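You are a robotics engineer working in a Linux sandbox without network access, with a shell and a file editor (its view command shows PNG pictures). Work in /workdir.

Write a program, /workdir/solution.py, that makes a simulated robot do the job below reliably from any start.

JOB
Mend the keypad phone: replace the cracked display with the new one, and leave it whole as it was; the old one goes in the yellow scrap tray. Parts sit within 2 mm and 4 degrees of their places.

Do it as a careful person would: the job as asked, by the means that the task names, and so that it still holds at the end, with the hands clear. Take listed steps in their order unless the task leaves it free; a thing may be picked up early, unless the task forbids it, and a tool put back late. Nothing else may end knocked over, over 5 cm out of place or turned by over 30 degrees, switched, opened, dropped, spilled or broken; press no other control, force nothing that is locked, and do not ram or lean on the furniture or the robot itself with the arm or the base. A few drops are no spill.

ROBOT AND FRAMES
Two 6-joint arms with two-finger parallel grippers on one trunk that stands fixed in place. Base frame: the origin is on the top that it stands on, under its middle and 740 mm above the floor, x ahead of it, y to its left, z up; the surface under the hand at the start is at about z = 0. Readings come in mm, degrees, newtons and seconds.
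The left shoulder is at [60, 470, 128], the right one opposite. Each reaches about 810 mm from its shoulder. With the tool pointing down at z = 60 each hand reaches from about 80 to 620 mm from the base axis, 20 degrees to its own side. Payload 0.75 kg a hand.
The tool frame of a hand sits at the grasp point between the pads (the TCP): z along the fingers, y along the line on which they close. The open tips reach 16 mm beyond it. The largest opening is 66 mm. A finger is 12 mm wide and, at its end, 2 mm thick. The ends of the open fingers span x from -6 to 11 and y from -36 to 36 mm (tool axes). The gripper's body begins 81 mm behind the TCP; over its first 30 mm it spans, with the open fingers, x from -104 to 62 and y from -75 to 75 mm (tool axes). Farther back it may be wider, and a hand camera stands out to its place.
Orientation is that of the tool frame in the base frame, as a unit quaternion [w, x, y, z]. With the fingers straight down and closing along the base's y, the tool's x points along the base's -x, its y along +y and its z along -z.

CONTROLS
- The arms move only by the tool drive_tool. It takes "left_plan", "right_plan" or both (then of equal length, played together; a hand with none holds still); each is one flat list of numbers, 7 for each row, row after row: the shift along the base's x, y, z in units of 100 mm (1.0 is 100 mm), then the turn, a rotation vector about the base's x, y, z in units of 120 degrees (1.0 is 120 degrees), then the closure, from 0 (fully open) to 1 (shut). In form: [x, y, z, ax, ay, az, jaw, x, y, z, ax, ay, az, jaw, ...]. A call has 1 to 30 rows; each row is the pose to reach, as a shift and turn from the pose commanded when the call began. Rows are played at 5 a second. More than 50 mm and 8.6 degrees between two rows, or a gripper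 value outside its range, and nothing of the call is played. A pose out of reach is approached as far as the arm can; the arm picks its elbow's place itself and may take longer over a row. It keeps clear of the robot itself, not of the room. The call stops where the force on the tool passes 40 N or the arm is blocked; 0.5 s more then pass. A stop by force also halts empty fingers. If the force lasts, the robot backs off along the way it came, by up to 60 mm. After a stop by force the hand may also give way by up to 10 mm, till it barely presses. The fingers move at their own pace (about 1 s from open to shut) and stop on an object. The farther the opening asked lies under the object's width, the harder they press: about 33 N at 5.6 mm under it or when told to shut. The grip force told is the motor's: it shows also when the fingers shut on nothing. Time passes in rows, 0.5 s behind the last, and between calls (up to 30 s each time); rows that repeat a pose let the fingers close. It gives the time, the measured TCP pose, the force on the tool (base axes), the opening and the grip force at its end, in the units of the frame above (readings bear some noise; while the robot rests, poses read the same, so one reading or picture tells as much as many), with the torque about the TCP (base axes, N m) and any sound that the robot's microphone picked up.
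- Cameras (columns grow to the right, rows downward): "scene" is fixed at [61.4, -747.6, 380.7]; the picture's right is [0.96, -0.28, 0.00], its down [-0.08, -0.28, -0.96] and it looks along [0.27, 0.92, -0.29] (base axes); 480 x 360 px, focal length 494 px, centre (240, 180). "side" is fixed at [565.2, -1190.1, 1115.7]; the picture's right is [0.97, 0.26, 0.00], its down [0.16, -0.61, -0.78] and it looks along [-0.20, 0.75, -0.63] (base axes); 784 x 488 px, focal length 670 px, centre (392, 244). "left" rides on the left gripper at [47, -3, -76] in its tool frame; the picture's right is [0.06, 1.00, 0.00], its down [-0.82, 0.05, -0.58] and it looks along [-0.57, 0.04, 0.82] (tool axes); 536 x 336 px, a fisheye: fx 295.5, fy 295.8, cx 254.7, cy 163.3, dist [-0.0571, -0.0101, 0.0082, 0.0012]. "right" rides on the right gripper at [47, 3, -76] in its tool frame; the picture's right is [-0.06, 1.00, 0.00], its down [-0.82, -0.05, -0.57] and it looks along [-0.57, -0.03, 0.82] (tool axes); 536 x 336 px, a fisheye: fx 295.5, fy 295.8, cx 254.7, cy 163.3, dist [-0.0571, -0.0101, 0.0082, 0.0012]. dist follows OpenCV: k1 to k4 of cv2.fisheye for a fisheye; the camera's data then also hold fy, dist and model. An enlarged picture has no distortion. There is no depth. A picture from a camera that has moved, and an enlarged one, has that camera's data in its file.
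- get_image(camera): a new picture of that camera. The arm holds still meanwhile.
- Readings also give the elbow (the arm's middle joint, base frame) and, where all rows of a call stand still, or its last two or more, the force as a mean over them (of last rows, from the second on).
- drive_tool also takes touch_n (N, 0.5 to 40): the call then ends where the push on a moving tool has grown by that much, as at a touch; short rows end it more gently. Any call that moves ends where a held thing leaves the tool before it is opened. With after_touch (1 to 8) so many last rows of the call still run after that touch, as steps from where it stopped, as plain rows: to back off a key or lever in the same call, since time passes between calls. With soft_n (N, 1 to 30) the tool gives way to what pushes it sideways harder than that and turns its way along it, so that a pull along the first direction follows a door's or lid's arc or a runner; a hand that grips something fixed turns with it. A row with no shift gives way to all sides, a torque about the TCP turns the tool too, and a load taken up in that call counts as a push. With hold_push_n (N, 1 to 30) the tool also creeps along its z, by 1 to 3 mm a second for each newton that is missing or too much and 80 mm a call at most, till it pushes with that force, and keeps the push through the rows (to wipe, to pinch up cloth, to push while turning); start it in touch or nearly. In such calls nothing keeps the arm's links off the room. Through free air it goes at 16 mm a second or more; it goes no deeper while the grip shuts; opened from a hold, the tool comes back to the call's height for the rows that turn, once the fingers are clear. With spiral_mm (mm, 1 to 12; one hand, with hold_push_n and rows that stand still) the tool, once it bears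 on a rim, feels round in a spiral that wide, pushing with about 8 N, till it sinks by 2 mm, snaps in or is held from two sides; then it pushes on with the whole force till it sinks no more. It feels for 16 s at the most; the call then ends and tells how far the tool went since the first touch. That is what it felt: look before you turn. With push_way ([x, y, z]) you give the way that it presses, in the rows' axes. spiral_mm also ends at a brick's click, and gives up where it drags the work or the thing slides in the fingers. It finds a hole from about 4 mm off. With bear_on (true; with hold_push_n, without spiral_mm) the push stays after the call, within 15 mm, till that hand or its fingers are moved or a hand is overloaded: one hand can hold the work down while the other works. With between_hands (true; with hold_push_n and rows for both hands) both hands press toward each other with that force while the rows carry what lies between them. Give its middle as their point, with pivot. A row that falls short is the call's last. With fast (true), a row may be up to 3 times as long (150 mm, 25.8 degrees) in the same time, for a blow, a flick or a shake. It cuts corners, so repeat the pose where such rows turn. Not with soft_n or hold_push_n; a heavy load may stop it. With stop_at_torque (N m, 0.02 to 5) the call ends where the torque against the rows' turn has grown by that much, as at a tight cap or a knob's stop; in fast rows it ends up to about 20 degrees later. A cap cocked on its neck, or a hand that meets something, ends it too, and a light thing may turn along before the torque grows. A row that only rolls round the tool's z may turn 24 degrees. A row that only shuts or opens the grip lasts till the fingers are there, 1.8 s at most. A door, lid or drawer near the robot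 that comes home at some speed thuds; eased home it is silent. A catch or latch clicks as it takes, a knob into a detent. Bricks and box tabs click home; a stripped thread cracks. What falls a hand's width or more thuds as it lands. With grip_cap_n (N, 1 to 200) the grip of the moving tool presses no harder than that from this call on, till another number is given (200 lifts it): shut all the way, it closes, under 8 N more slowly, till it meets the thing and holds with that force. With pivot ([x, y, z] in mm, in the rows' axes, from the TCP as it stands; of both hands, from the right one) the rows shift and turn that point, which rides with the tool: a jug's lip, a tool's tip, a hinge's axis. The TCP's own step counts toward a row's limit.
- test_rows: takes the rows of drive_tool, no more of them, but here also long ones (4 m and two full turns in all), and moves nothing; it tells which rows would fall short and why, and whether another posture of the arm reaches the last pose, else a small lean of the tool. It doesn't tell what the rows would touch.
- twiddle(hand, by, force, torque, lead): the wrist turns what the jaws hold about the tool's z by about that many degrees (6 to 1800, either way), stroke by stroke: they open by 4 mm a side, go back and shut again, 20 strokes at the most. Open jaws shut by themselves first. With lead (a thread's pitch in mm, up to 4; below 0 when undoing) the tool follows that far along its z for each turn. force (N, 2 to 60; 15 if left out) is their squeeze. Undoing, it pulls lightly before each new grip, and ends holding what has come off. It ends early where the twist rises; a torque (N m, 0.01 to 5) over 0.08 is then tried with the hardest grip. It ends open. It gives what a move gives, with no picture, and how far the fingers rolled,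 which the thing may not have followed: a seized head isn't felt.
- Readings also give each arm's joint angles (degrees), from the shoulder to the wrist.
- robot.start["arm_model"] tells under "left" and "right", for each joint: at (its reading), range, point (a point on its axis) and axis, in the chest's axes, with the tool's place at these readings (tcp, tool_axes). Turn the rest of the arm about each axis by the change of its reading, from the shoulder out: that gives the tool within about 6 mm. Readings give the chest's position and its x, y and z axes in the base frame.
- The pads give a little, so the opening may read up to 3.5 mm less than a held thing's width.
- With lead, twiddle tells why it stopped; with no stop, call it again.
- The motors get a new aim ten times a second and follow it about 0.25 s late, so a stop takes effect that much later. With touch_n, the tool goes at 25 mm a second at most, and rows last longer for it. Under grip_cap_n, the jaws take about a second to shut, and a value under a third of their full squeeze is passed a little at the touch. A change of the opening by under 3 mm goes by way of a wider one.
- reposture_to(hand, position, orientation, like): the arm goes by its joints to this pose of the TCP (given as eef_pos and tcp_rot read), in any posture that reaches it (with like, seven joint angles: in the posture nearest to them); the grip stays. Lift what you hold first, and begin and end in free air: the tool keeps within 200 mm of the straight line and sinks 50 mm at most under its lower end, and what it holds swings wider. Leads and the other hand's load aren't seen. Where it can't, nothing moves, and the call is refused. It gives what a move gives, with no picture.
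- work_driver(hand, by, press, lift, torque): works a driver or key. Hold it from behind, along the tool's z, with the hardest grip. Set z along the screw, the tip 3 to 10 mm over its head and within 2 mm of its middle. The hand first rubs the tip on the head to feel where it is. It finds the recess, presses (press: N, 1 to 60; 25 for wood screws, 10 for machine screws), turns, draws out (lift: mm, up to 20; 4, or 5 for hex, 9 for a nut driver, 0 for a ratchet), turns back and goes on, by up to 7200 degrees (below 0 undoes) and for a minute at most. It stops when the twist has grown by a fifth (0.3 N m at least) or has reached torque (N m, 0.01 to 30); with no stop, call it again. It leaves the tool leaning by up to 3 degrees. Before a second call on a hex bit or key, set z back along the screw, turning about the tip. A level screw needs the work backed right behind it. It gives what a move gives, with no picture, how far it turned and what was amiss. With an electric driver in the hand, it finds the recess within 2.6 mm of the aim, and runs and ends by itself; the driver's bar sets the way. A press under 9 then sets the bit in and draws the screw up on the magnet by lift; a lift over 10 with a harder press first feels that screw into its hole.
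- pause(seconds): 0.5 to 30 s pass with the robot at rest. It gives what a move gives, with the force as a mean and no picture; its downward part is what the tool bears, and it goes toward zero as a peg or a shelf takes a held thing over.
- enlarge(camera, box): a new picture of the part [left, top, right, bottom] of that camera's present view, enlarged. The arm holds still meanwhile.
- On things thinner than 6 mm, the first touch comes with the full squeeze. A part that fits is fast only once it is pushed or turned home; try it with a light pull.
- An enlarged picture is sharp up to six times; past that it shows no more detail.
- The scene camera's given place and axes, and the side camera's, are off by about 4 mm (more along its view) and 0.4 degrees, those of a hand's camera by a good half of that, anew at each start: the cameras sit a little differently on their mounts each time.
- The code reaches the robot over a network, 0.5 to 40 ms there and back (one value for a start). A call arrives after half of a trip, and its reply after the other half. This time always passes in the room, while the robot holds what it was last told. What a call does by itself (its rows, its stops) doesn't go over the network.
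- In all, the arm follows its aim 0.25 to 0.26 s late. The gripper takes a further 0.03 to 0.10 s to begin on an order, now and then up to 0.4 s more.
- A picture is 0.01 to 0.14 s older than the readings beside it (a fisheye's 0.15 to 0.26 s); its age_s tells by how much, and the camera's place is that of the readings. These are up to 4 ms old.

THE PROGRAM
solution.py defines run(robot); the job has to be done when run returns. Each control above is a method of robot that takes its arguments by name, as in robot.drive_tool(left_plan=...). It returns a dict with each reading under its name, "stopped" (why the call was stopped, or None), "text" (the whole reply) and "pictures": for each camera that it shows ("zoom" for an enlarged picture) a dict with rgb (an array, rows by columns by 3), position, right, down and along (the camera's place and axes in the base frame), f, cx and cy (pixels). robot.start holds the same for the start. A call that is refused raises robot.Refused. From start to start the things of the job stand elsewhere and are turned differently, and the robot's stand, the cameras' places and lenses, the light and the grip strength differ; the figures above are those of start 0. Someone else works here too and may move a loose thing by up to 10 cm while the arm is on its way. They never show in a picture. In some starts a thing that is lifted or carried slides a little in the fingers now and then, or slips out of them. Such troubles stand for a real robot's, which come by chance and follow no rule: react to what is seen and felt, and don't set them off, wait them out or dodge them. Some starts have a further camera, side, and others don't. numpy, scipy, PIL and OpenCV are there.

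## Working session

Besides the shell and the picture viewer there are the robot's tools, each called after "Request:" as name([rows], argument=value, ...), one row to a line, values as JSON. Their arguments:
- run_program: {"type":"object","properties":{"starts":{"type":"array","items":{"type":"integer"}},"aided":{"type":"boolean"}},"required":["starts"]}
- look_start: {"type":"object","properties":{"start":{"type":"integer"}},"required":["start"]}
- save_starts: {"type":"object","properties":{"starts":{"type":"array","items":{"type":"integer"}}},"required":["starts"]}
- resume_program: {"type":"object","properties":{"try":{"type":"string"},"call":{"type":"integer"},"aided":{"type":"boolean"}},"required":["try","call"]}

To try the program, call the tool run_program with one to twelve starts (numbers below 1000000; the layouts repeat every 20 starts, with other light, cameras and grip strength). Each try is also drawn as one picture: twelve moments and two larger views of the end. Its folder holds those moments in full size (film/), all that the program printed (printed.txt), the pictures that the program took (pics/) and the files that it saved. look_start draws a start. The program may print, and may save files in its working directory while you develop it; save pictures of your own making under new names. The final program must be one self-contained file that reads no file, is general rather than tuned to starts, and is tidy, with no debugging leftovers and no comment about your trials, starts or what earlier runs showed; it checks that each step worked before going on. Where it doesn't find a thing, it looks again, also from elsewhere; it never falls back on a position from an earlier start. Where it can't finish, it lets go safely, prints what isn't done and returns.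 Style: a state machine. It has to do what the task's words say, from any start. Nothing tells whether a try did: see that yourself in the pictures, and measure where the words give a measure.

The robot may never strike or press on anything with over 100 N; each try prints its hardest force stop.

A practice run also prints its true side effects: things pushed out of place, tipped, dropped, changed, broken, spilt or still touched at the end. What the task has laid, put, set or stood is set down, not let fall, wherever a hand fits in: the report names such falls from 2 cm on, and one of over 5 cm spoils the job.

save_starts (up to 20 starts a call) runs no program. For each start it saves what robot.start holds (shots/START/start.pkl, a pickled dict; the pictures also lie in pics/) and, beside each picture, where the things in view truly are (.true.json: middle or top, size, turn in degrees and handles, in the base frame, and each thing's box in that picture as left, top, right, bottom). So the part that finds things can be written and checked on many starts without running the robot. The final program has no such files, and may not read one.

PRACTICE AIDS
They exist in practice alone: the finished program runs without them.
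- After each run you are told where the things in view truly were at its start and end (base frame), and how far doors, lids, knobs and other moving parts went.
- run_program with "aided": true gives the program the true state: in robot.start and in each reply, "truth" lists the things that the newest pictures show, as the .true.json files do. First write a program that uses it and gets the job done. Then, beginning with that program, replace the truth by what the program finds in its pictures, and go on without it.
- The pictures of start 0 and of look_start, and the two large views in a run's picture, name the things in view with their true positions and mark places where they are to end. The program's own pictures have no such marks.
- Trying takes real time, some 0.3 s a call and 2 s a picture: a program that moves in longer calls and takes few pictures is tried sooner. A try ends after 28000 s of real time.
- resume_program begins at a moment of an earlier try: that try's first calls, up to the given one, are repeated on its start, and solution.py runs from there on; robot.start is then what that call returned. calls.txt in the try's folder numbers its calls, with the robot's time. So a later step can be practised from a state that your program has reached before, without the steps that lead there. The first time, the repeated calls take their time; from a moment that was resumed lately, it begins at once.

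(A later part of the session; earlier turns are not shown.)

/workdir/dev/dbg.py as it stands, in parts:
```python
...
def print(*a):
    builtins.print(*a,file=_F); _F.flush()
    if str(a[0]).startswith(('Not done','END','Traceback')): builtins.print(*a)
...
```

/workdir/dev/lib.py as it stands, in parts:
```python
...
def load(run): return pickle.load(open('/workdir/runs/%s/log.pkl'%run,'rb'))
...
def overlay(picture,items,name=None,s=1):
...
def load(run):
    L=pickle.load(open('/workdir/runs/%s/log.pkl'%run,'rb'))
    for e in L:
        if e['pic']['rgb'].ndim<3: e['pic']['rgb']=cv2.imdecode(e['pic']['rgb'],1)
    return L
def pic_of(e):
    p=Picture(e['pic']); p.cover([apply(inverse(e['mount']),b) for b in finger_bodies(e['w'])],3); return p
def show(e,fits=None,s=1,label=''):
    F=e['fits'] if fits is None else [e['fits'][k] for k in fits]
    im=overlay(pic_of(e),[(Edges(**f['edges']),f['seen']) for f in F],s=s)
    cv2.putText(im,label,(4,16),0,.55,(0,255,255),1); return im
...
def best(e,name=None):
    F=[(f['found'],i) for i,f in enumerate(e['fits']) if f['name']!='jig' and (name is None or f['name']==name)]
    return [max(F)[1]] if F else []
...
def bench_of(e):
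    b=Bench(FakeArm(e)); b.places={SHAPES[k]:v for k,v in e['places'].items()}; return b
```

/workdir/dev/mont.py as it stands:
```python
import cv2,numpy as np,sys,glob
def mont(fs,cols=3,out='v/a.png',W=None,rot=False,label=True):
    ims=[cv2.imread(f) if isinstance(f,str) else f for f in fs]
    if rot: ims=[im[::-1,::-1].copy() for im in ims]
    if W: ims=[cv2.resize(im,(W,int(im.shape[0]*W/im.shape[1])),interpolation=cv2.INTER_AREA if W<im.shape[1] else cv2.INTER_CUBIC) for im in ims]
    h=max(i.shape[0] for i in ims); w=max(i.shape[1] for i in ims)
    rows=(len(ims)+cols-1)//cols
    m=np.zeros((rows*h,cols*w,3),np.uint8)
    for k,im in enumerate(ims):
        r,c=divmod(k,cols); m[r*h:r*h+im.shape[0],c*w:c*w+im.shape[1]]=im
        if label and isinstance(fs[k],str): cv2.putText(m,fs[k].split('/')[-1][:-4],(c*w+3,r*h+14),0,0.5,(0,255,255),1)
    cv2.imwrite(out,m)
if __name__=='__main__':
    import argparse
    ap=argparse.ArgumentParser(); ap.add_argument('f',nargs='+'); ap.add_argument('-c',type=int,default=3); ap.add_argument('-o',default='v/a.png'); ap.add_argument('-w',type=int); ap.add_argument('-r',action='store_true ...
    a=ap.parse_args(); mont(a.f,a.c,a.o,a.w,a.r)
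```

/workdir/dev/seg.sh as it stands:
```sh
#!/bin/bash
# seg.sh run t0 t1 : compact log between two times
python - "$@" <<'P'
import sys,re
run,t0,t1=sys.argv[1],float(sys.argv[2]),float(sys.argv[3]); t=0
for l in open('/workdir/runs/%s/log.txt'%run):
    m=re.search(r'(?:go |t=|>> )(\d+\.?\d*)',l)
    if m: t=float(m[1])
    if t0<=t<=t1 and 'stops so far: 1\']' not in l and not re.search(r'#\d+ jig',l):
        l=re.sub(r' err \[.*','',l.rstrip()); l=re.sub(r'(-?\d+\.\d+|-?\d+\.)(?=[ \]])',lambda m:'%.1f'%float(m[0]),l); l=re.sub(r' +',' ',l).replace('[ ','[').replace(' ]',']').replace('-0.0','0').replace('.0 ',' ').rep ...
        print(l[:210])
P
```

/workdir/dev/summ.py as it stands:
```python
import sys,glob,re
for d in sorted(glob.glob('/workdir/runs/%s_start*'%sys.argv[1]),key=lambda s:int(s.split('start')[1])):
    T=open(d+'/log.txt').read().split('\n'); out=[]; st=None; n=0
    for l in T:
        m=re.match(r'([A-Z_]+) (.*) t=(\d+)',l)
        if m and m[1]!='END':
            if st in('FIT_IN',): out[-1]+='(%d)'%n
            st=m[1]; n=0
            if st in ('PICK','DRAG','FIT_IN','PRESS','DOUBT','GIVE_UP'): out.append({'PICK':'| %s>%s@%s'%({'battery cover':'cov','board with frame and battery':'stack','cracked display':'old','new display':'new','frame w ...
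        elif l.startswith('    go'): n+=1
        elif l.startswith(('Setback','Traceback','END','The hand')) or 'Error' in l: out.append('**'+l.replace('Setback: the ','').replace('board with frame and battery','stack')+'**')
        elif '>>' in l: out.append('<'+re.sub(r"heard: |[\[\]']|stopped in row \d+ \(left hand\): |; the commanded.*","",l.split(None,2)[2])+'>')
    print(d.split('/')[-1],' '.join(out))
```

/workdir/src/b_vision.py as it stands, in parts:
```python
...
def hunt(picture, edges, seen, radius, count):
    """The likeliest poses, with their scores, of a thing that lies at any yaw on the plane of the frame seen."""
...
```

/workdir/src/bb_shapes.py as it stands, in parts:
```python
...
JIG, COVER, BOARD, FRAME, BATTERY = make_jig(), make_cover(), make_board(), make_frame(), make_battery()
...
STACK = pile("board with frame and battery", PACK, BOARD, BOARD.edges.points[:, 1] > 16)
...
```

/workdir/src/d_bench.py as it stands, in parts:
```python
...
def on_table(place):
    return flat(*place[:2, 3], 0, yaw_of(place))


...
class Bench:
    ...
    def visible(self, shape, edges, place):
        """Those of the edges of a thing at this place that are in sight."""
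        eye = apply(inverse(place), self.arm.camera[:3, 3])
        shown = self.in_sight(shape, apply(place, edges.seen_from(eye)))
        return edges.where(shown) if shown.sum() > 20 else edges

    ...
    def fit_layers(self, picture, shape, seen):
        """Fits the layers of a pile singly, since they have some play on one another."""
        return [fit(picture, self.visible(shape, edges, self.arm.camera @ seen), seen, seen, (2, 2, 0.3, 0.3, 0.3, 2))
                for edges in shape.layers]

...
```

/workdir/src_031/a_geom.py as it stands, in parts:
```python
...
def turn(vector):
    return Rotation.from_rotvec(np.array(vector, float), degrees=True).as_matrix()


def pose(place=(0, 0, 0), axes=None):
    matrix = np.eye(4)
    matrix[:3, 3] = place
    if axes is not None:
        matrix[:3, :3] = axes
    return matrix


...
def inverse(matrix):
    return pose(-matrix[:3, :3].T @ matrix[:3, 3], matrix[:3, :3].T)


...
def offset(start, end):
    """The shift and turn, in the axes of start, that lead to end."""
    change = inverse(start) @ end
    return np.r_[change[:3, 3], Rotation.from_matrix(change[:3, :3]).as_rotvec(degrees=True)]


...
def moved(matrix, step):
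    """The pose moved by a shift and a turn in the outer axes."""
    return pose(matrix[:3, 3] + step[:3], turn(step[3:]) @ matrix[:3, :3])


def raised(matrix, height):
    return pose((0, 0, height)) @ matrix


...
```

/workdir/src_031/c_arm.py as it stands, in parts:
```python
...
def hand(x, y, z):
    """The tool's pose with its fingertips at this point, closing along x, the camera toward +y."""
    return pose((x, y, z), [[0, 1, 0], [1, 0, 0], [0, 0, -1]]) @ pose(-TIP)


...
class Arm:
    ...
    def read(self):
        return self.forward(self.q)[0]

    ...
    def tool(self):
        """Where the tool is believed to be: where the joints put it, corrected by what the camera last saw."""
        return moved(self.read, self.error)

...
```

```bash
cd /workdir; python dev/summ.py 033 | cut -c1-1500
```

```text
033_start0 | cov>a@57 <pop> <DROP row 20> **battery cover left the fingers** | cov>a@111 | stack>a@160 <pop> <DROP row 17> **stack left the fingers** **battery could not be measured** **battery could not be measured** **battery could not be measured** **battery could not be measured** **battery could not be measured** **battery could not be measured** **battery could not be measured** **battery could not be measured** **battery could not be measured** **battery could not be measured** **battery could not be measured** **battery could not be measured** **battery could not be measured** **battery could not be measured** **battery could not be measured** **battery could not be measured** **battery could not be measured** **battery could not be measured** **battery could not be measured** give_up **END t=677 steps left 4, pictures 71**
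033_start12 | cov>a@62 <pop> | stack>a@117 <pop> | old>s@188 | new>h@226 fit_in <DROP row 2> **new display left the fingers**(2) | new>h@269 fit_in <DROP row 3> **new display left the fingers**(3) | new>h@316 fit_in(7) | stack>h@366 fit_in <snap>(5) | cov>h@421 fit_in(4) <snap> **END t=472 steps left 0, pictures 69**
033_start13 | cov>a@61 <pop> | stack>a@111 <pop> | old>s@170 <DROP row 4> **cracked display left the fingers** | old>s@214 | new>h@252 fit_in(4) | stack>h@289 **stack came apart** | stack>h@335 fit_in <DROP row 2> **stack left the fingers**(2) | stack>h@405 fit_in <snap>(7) | cov>h@459 fit_in(4) <snap> **END t=509 steps left 0, pictures 71**
033_start14 | cov>a@56 <pop> <DROP row 3> **battery cover left the fingers** | cov>a@101 | stack>a@153 <pop> <DROP row 13> **stack left the fingers** | stack>a@202 | old>s@264 | new>h@305 fit_in(6) | stack>h@344 fit_in <snap>(5) | cov>h@393 fit_in(6) <snap> **END t=449 steps left 0, pictures 65**
033_start18 | cov>a@54 <pop> | stack>a@104 <pop> <DROP row 17> **stack left the fingers** **battery could not be measured** **battery could not be measured** **battery could not be measured** **battery could not be measured** | batt>a@306 **battery frame could not be measured** | frame>a@444 | board>a@499 **scrap tray could not be measured** **scrap tray could not be measured** **scrap tray could not be measured** **scrap tray could not be measured** **scrap tray could not be measured** **scrap tray could not be measured** | old>s@613 | new>h@653 fit_in <DROP row 7> **new display left the fingers**(2) | new>h@690 fit_in(5) | board>h@734 fit_in(4) **circuit board does not lie in its place** | board>h@796 fit_in(4) **circuit board does not lie in its place** | board>h@838 fit_in(4) | frame>h@879 fit_in <snap>(4) | batt>h@924 fit_in(4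) | cov>h@965 fit_in(4) <snap> **END t=1016 steps left 0, pictures 130**
033_start19 | cov>a@68 <pop> | stack>a@118 <pop> <DROP row 8> **stack left the fingers** | stack>a@163 <DROP row 7> **stack left the fingers** | stack>a@224 | old>s@284 | new>h@321 fit_in(4) | stack>h@364 fit_in <snap>(7) | cov>h@414 fit_in(4) <snap> **END t=467 steps left 0, pictures 68**
033_start22 | cov>a@55 <pop> <DROP row 21> **battery cover left the fingers** | cov>a@122 | stack>a@171 <pop> <DROP row 8> **stack left the fingers** | stack>a@217 | old>s@275 | new>h@316 fit_in(5) | stack>h@361 fit_in <snap>(4) | cov>h@406 fit_in(4) <snap> **END t=458 steps left 0, pictures 62**
033_start23 | cov>a@54 <pop> | stack>a@103 <pop> <DROP row 21> **stack left the fingers** | pack>a@164 <DROP row 9> **frame with battery left the fingers** | pack>a@242 | old>s@310 | new>h@350 fit_in(5) | board>h@388 fit_in(7) **circuit board does not lie in its place** | board>h@440 fit_in(6) | pack>h@484 fit_in(4) <snap> | cov>h@525 fit_in(13) <snap> **END t=592 steps left 0, pictures 92**
```

```bash
cd /workdir && dev/seg.sh 033_start0 185 250 | grep -v '\* n' | awk '!s[$0]++' | head -40; echo; dev/seg.sh 033_start18 545 613 | grep -v '\* n' | awk '!s[$0]++' | head -30; echo; dev/seg.sh 033_start13 289 312 | grep -v '\* n'
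```

```text
 go 187.9 [-109.8 0.8 100] miss [1.1 -0.4 -0.2 0.2 -0.1 -0.1] F [0.6 -1.4 -1.1] w 66.0
 #24 battery n68 s0.9 at [4.4 5.2 -39.4 -5.1 6.6 -89]
 #24 battery n0 s0 at [-1.1 5.2 -38.6 5.8 4.2 90.8]
 #24 battery n0 s0 at [-7.7 5 -36.4 17.5 16.3 89.9]
 #24 battery n96 s0.9 at [-2.2 5.1 -38.5 -16.2 17.4 -87.8]
 #24 battery n96 s1 at [-2.2 5.1 -38.5 -16.2 17.4 -87.8]
 #24 battery n0 s0 at [-7.7 5 -36.4 17.5 16.2 89.9]
 #24 battery n0 s0 at [-3.7 3.6 29.9 -20 -27.8 91.5]
 #24 battery n0 s0 at [-27.2 -1.3 60.7 5.5 -7.4 -90.3]
 #24 battery n0 s0 at [-2.6 3.5 28.8 -22.6 -28.1 90.3]
 #24 battery n0 s0 at [0.2 2.7 34.1 17.5 -27.4 -91.5]
 #24 battery n85 s0.7 at [14.2 -37.8 7.8 4.9 -10.6 3.3]
 #24 battery n0 s0 at [-20.9 -30.5 45.2 8.3 1.5 178.2]
 go 198.5 [13.8 -29.8 58] miss [-1.3 -1.1 -0.1 -0.2 0 0.3] F [-1.1 1.2 0.4] w 66.0
 #25 battery n0 s0 at [13.8 -37.9 5.1 6.8 -10.1 2.3]
 #25 battery n52 s0.4 at [2.4 -41.2 3.4 2.7 -4.7 0.4]
 T: new display [-30, 190, 14] y0 t0; circuit board [-16, 3, 29] y91 t0; block battery [4, 3, 31] y90 t1; battery frame [2, 3, 29] y91 t1; battery cover [-104, 72, 7] y89 t0; scrap tray [105, 215, 12] y0 t0
Setback: the battery could not be measured
RECOVER board with frame and battery aside t=198
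PLAN board with frame and battery aside t=198
 go 204.7 [-109.8 0.8 100] miss [-0.5 1 -1.1 0 0 -0.1] F [1.9 -4.3 0.3] w 66.0
 #26 battery n96 s0.9 at [-1.3 4.3 -39.7 -15.7 17.3 -87.8]
 #26 battery n0 s0 at [-0.6 4.3 -39.7 6.7 4.6 90.8]
 #26 battery n0 s0 at [-6.9 4.1 -37.5 17.4 15.8 90]
 #26 battery n96 s0.9 at [-1.4 4.2 -39.6 -15.7 17.3 -87.8]
 #26 battery n53 s0.9 at [-26.3 7.4 14.5 -3.1 5.6 -89]
 #26 battery n0 s0 at [-6.8 4.1 -37.5 17.4 15.8 90]
 #26 battery n0 s0 at [-5 2.7 30.6 -27.1 -16.9 83.7]
 #26 battery n0 s0 at [-27.5 -1.1 60.1 6.1 -7.2 -90.2]
 #26 battery n0 s0 at [-4.7 2.7 30.4 -27.2 -17.3 83.8]
 #26 battery n0 s0 at [-0.1 2.4 33.8 16.9 -27.4 -92.2]
 #26 battery n0 s0 at [-11.1 -36.1 33.9 0.5 1.1 -0.1]
 #26 battery n0 s0 at [-20.8 -30.6 44.2 7.9 1.7 178]
 go 215.9 [-106.1 6 99] miss [0.2 0.5 2.7 0 -0.2 -0.3] F [0.2 2 -0.9] w 66.0
 go 220.5 [-18.3 7.5 58] miss [0 0.4 0.9 0.1 -0.1 0.2] F [-0.8 5 0] w 66.0
 #27 battery n22 s0.4 at [-24.6 6.5 15.4 -2.8 5.8 -88.2]
 #27 battery n36 s0.5 at [-39.4 5.3 14.1 -2.8 3.4 -89.9]
 T: new display [-30, 190, 14] y0 t0; circuit board [-16, 3, 29] y91 t0; block battery [4, 3, 31] y90 t1; battery frame [2, 3, 29] y91 t1; battery cover [-104, 72, 7] y89 t0; cracked display [0, 26, 24] y0 t0; 
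RECOVER board with frame and battery aside t=220
PLAN board with frame and battery aside t=220

 go 547.2 [-19.2 214.1 190] miss [0.1 0.4 1.7 -0.2 -0.4 0.1] F [1.3 -2.2 0.2] w 65.6
 #60 scrap tra n109 s0.9 at [102.1 208.8 0.9 2.2 3.3 179.7]
 #60 scrap tra n109 s0.9 at [102.1 208.8 0.9 -2.1 1.4 -0.3]
 #60 scrap tra n104 s0.7 at [105.2 223.3 -5.1 -3.9 5 178.9]
 #60 scrap tra n104 s0.7 at [105.3 223.3 -5.2 -3.2 -2.6 -1]
 #60 scrap tra n103 s0.7 at [105.3 223.3 -5.2 -3.2 -2.6 -1]
 #60 scrap tra n98 s0.6 at [105.2 223.2 -5 -3.8 5.1 178.8]
 go 552.8 [101.1 255.8 58] miss [-0.4 0.4 -0.1 0 0 -0.1] F [-3.3 0.6 -0.6] w 65.6
 #61 scrap tra n95 s0.7 at [103.1 210.7 2.1 -0.1 0.7 -0.7]
 #61 scrap tra n97 s0.7 at [103.1 210.7 2.2 -0.1 0.9 -0.8]
Setback: the scrap tray could not be measured
RECOVER cracked display scrap t=553
PLAN cracked display scrap t=553
FIND_GOAL cracked display scrap t=553
 go 558.1 [102.3 253.8 100] miss [-0.1 1.3 -1 -0.1 0.1 0.2] F [0.4 -0.9 -1.9] w 65.6
 #62 scrap tra n131 s0.9 at [103.2 210.8 3.4 -0.5 0.2 0.1]
 #62 scrap tra n131 s0.9 at [103.2 210.8 3.4 -0.3 -0.8 -179.9]
 #62 scrap tra n98 s0.6 at [101.7 203.9 0.4 5.3 2.1 -1.9]
 #62 scrap tra n97 s0.6 at [101.7 203.9 0.4 3.2 -8.3 177.8]
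 #62 scrap tra n81 s0.5 at [103.2 236.1 3.3 0.3 3.4 179.8]
 #62 scrap tra n81 s0.5 at [103.2 236.1 3.3 -2.2 0.1 -0.2]
 go 561.9 [102.2 257.8 58] miss [0.4 -0.8 1.3 0 0 -0.2] F [-0.5 0.2 2.2] w 65.6
 #63 scrap tra n96 s0.7 at [104.3 210.6 2.5 -0.4 0 0.5]
 #63 scrap tra n95 s0.7 at [103 210.3 2.6 -0.1 0.9 -0.8]
RECOVER cracked display scrap t=562
PLAN cracked display scrap t=562
FIND_GOAL cracked display scrap t=562
 go 567.2 [103.2 255.8 100] miss [0.3 0.1 0.5 0 0 -0.1] F [0.2 -1.1 -1.3] w 65.6
 #64 scrap tra n135 s0.9 at [103 210.5 3.4 -0.3 0.5 -0.2]
 #64 scrap tra n135 s0.9 at [103 210.5 3.4 0.7 0.5 179.8]

PICK board with frame and battery home t=289
 go 293.2 [-93.4 1.1 58] miss [-0.6 0.3 -0.4 -0.3 -0.2 -0.1] F [-1.6 5.4 0.2] w 54.8
 go 295.5 [-93.4 1.1 10.2] miss [-0.2 0.1 -0.1 -0.3 0.1 0.1] F [0.1 -0.7 1.6] w 54.8
 #40 board wit n215 s0.9 at [-106.1 0.8 -0.8 0.1 -1.1 90.1]
 go 298.1 [-94.1 0.8 -3.1] miss [0.6 -0.8 3 -0.2 0.2 0] F [0.4 -1.5 11.1] w 55.2
 go 299.8 [-94.1 0.8 -6.1] miss [0.6 -0.9 6.1 -0.3 0.2 0] F [0.8 1 13.7] w 55.4
 go 305 [-93.6 -1.9 14.2] miss [-0.4 0.2 -0.7 -0.2 0 0.1] F [-0.9 0.1 -2.1] w 39.5
 #41 board wit n154 s0.7 at [-106.4 -2 12.5 -0.9 -0.3 89.8]
 whole board wit False
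 go 307.5 [-94 -1.9 9.6] miss [-0.6 -0.1 -1.1 0.1 0.2 0] F [0.2 0 1.1] w 39.5
 go 309 [-94 -2 5.6] miss [-0.4 -0.2 -0.3 0.1 0.2 0] F [1.2 -0.6 1.1] w 39.5
 go 310.5 [-94.1 -2 1.6] miss [-0.3 -0.4 -0.3 0.1 0.2 0] F [1.1 -1.9 4.5] w 39.5
```

```bash
cd /workdir && cat > /tmp/r.py <<'E'
exec(open('dev/lib.py').read())
L=load('033_start0'); ims=[show(L[24],best(L[24]),1,'0#24')]
L=load('033_start18'); ims.append(show(L[61],best(L[61]),1,'18#61'))
print([ (i,[round(f['share'],2) for f in e['fits'] if f['name']=='battery'][-3:]) for i,e in enumerate(L) if any(f['name']=='battery' for f in e['fits'])][:8])
for i in (21,22): ims.append(show(L[i],best(L[i]),1,'18#%d'%i))
L=load('033_start13'); e=L[41]; b=bench_of(e); b.held=STACK; p=pic_of(e)
seen=e['fits'][best(e)[0]]['seen']; F=b.fit_layers(p,STACK,seen)
print([(f.found,f.visible.sum(),offset(seen,f.seen)) for f in F])
ims.append(overlay(p,[(l,f.seen) for l,f in zip(STACK.layers,F)]))
L=load('033_start23')
for i,e in enumerate(L):
    if e['state']=='check' and any(f['name']=='circuit board' for f in e['fits']):
        f=e['fits'][best(e,'circuit board')[0]]
        print(i,f['found'],round(f['share'],2),offset(e['places']['jig']@BOARD.seat,moved(e['read'],e['error'])@e['mount']@f['seen']),[t for t in e['truth'] if t['name']=='circuit board'])
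        if len(ims)<6: ims.append(show(e,best(e,'circuit board'),1,'23#%d'%i))
mont(ims,3,W=520)
E
python /tmp/r.py
```

```text
[(17, [0.0, 0.0, 0.0]), (18, [0.32, 0.74, 0.76]), (19, [0.0, 0.0, 0.0]), (20, [0.0, 0.71, 0.64]), (21, [0.67, 0.67, 0.7]), (22, [0.0, 0.0, 0.0]), (23, [0.35, 0.84, 0.74]), (24, [0.0, 0.0, 0.0])]
[(9, np.int64(74), array([ 0.18,  0.54, -0.03, -0.01,  0.  ,  0.44])), (26, np.int64(32), array([ 0.11,  0.1 , -0.08,  0.01,  0.  ,  0.25])), (119, np.int64(122), array([-0.1 , -0.11, -0.11,  0.02, -0.23,  0.26]))]
61 237 0.92 [-0.29 -0.52 -0.58 -0.12 -0.11 -0.04] [{'name': 'circuit board', 'centre': [263.0, 80.0, 29.0], 'size': [100.0, 41.0, 6.0], 'yaw': -90.0, 'tilt': 0, 'foot_top_z': [26.0, 32.0]}]
69 240 0.93 [-0.22 -0.17 -0.18 -0.11 -0.06 -0.09] [{'name': 'circuit board', 'centre': [263.0, 80.0, 29.0], 'size': [100.0, 41.0, 6.0], 'yaw': -90.0, 'tilt': 0, 'foot_top_z': [26.0, 32.0]}]
```

View /workdir/v/a.png

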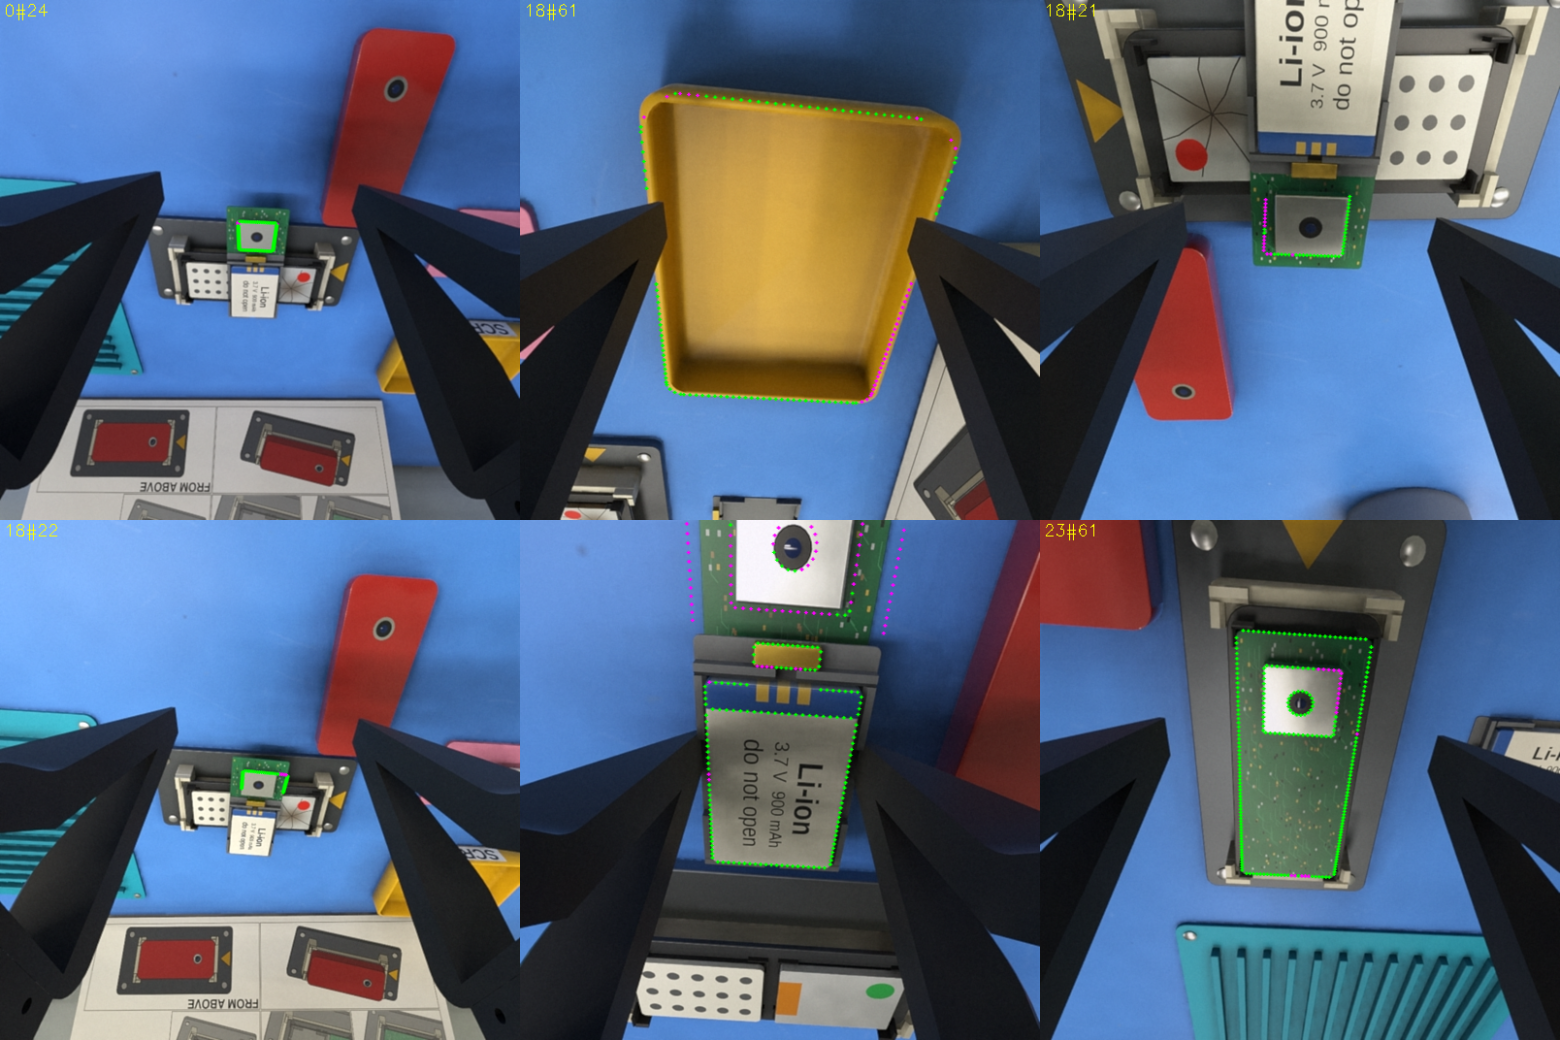

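```bash
cd /workdir && grep -n -A9 "^CHECK circuit board home" runs/033_start23/log.txt runs/033_start18/log.txt | cut -c1-200 | cut -d/ -f3- | head -42; cat > /tmp/r.py <<'E'
exec(open('dev/lib.py').read())
for run,i in (('033_start0',24),('033_start18',22)):
    e=load(run)[i]; b=bench_of(e); p=pic_of(e); J=b.places[JIG]; cam=b.arm.camera
    centre=on_table(b.arm.tool@inverse(hand(0,45,100)))
    planes = [raised(centre, z) for z in (1, 14, 27)]+[raised(centre, z) @ pose(axes=turn((pitch, 0, 0))) for z in (0, 14, 28) for pitch in (-22, 22, -45, 45)]
    G=[(g[0],k,offset(J,cam@g[1])) for k,pl in enumerate(planes) for g in hunt(p,BATTERY.edges,inverse(cam)@pl,60,4)]
    for g in sorted(G,key=lambda g:-g[0])[:14]: print(run,round(g[0],1),g[1],g[2])
    print([ (round(g[0],1),g[2]) for g in G if g[1]==2])
E
python /tmp/r.py
```

```text
log.txt:473:CHECK circuit board home t=429 err [ 8.15  2.11  0.43  0.2  -0.01  0.01]
log.txt-474-    go 432.0 [  0.83 -12.9   58.  ] miss [-0.06 -0.32 -0.16 -0.17  0.01  0.12] F [ 0.4 -0.4 -1.3] w 65.9
log.txt-475-    go 434.4 [-0.05 31.63 63.73] miss [-0.27  0.21 -0.35  0.03 -0.22 -0.2 ] F [ 2.7 -3.7  0.3] w 65.9
log.txt-476-      #61 jig* n244 s0.98 at [-0.29  0.15  0.03  0.1   0.04 -0.1 ]
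log.txt-477-      #61 circuit b n200 s0.78 at [ 0.05 -0.87 26.15 -2.43 -0.14  0.24]
log.txt-478-      #61 circuit b* n237 s0.92 at [-0.02 -0.63 25.39 -0.22 -0.15  0.05]
log.txt-479-      #61 circuit b n200 s0.78 at [ 0.05 -0.87 26.15 -2.43 -0.15  0.24]
log.txt-480-      T: new display [0, 26, 24] y0 t0; circuit board [0, 0, 29] y0 t0; block battery [107, -2, 4] y90 t0; battery frame [105, -2, 2] y90 t0; battery cover [-105, 69, 7] y
log.txt-481-Setback: the circuit board does not lie in its place
log.txt-482-RECOVER circuit board home t=434 err [ 8.34  2.09  0.36  0.1  -0.05  0.1 ]
--
log.txt:520:CHECK circuit board home t=473 err [ 8.48  2.    0.42  0.12 -0.04 -0.06]
log.txt-521-    go 475.9 [  0.45 -13.51  58.  ] miss [ 0.55 -0.53 -1.12  0.15  0.18 -0.04] F [ 0.3 -0.2 -2.8] w 65.9
log.txt-522-    go 478.2 [ 0.23 32.17 64.41] miss [ 0.17 -0.76  0.49 -0.1  -0.17 -0.08] F [ 1.2 -3.1 -0.3] w 65.9
log.txt-523-      #69 jig* n243 s0.97 at [-0.43 -0.01  0.46 -0.04  0.05 -0.1 ]
log.txt-524-      #69 circuit b n240 s0.93 at [ 0.19 -0.18 25.36 -0.07 -0.12  0.01]
log.txt-525-      T: new display [0, 26, 24] y0 t0; circuit board [0, 0, 29] y0 t0; block battery [107, -2, 4] y90 t0; battery frame [105, -2, 2] y90 t0; battery cover [-105, 69, 7] y
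log.txt-526-FINISH circuit board home t=478 err [ 8.83  1.93 -0.01  0.15 -0.09  0.04]
log.txt-527-PLAN circuit board home t=478 err [ 8.83  1.93 -0.01  0.15 -0.09  0.04]
log.txt-528-FIND_GOAL frame with battery home t=478 err [ 8.83  1.93 -0.01  0.15 -0.09  0.04]
log.txt-529-FIND_PART frame with battery home t=480 err [ 8.83  1.93 -0.01  0.15 -0.09  0.04]
--
log.txt:940:CHECK circuit board home t=784 err [16.35  0.91 -0.19  0.15  0.03  0.02]
log.txt-941-    go 787.4 [  1.14 -14.64  58.  ] miss [-0.13  0.29 -2.43  0.16  0.17 -0.03] F [ 0.  -0.1 -1.6] w 65.6
log.txt-942-    go 789.7 [ 0.16 31.65 63.36] miss [ 0.51 -0.58 -1.09 -0.06 -0.11 -0.05] F [ 2.7 -3.8 -1. ] w 65.6
log.txt-943-      #97 jig* n258 s0.98 at [ 0.25  0.2   0.14 -0.   -0.08  0.08]
log.txt-944-      #97 circuit b n204 s0.79 at [ 0.08 -0.93 26.15 -2.57 -0.18  0.1 ]
log.txt-945-      #97 circuit b* n246 s0.96 at [ 0.02 -0.66 25.32 -0.21 -0.27 -0.04]
log.txt-946-      #97 circuit b n204 s0.79 at [ 0.08 -0.93 26.15 -2.57 -0.18  0.1 ]
log.txt-947-      T: new display [0, 26, 24] y0 t0; circuit board [0, 0, 29] y0 t0; block battery [-105, -3, 3] y90 t0; battery frame [105, -1, 2] y90 t0; battery cover [-106, 68, 7] 
log.txt-948-Setback: the circuit board does not lie in its place
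log.txt-949-RECOVER circuit board home t=790 err [16.61  0.71 -0.36  0.16  0.11 -0.04]
--
log.txt:982:CHECK circuit board home t=827 err [16.96  0.75 -0.06  0.08  0.01 -0.06]
log.txt-983-    go 830.2 [  0.91 -14.73  58.  ] miss [ 0.07 -0.11 -1.8   0.16  0.   -0.02] F [ 0.5 -0.4 -1.7] w 65.6
log.txt-984-    go 832.5 [ 0.35 31.66 63.92] miss [ 0.23  0.03 -0.85 -0.07 -0.14  0.08] F [ 2.7 -5.  -1.1] w 65.6
log.txt-985-      #103 jig* n263 s0.99 at [ 0.34 -0.13  0.38  0.   -0.04 -0.13]
log.txt-986-      #103 circuit b n204 s0.79 at [ 0.24 -0.94 26.13 -2.53 -0.2   0.13]
log.txt-987-      #103 circuit b* n241 s0.94 at [ 0.2  -0.66 25.31 -0.11 -0.38 -0.  ]
log.txt-988-      #103 circuit b n204 s0.79 at [ 0.24 -0.94 26.12 -2.54 -0.2   0.13]
log.txt-989-      T: new display [0, 26, 24] y0 t0; circuit board [0, 0, 29] y0 t0; block battery [-105, -3, 3] y90 t0; battery frame [105, -1, 2] y90 t0; battery cover [-106, 68, 7] 
log.txt-990-Setback: the circuit board does not lie in its place
033_start0 82.1 4 [-14.74   3.38 -19.67 -17.23  17.31 -89.03]
033_start0 76.4 4 [-21.68   4.91 -16.86  17.29  17.21  88.55]
033_start0 73.7 8 [-27.25   3.43  -0.61 -17.23  17.31 -89.03]
033_start0 70.8 11 [-18.91   1.9   45.98 -17.29 -17.21  88.55]
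033_start0 69.9 7 [-10.56   3.36  35.35 -17.29 -17.21  88.55]
033_start0 69.3 2 [ -5.08 -35.66  27.    -0.    -0.    -6.24]
033_start0 68.0 11 [ -7.78   3.35  50.48 -17.29 -17.21  88.55]
033_start0 67.1 0 [-16.89   7.89   1.    -0.    -0.   -78.24]
033_start0 67.1 2 [ -3.55 -28.17  27.    -0.     0.   177.76]
033_start0 64.8 10 [-24.16   4.92 -25.24  36.77  34.15  88.43]
033_start0 64.0 0 [ -15.43    0.38    1.      0.      0.   -102.24]
033_start0 63.6 11 [-12.01  -8.63  48.79 -33.18  -1.67 170.67]
033_start0 63.0 2 [-40.91   4.99  27.     0.     0.   -94.24]
033_start0 61.7 2 [-12.57 -32.63  27.     0.    -0.    89.76]
[(np.float32(69.3), array([ -5.08, -35.66,  27.  ,  -0.  ,  -0.  ,  -6.24])), (np.float32(67.1), array([ -3.55, -28.17,  27.  ,  -0.  ,   0.  , 177.76])), (np.float32(63.0), array([-40.91,   4.99,  27.  ,   0.  ,   0.  , -94.24])), (np.float32(61.7), array([-12.57, -32.63,  27.  ,   0.  ,  -0.  ,  89.76]))]
033_start18 76.1 12 [-14.11   4.54   6.09 -17.26  17.26 -88.78]
033_start18 63.6 9 [-32.29  12.03  50.06 -65.32  -5.72 157.69]
033_start18 63.1 12 [-21.07   6.04   8.9   17.26  17.26  88.81]
033_start18 63.1 2 [ -8.34 -37.46  27.    -0.    -0.   -89.98]
033_start18 63.0 11 [-28.02  13.53  44.3  -33.22  -1.75 170.92]
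033_start18 62.8 5 [-25.93  13.53  42.43 -66.75  -3.51 161.16]
033_start18 60.5 13 [-28.04 -16.47  68.31 -68.18  -1.2  164.6 ]
033_start18 60.5 13 [-39.7  -32.97  56.64  33.63 -36.06 -81.17]
033_start18 60.0 1 [ -9.85   4.54  14.    -0.    -0.   -89.98]
033_start18 59.8 2 [ -8.36  39.04  27.     0.     0.   -93.98]
033_start18 59.5 13 [-38.66  10.53  57.7  -65.32  -5.72 157.69]
033_start18 59.1 2 [-15.84 -38.96  27.     0.    -0.    86.02]
033_start18 58.8 9 [-31.23  19.53  51.12   2.36 -44.96  -5.67]
033_start18 58.8 13 [-26.98  -8.97  69.37   0.79 -45.    -1.88]
[(np.float32(63.1), array([ -8.34, -37.46,  27.  ,  -0.  ,  -0.  , -89.98])), (np.float32(59.8), array([ -8.36,  39.04,  27.  ,   0.  ,   0.  , -93.98])), (np.float32(59.1), array([-15.84, -38.96,  27.  ,   0.  ,  -0.  ,  86.02])), (np.float32(58.6), array([  -8.34,  -25.46,   27.  ,    0.  ,    0.  , -173.98]))]
```

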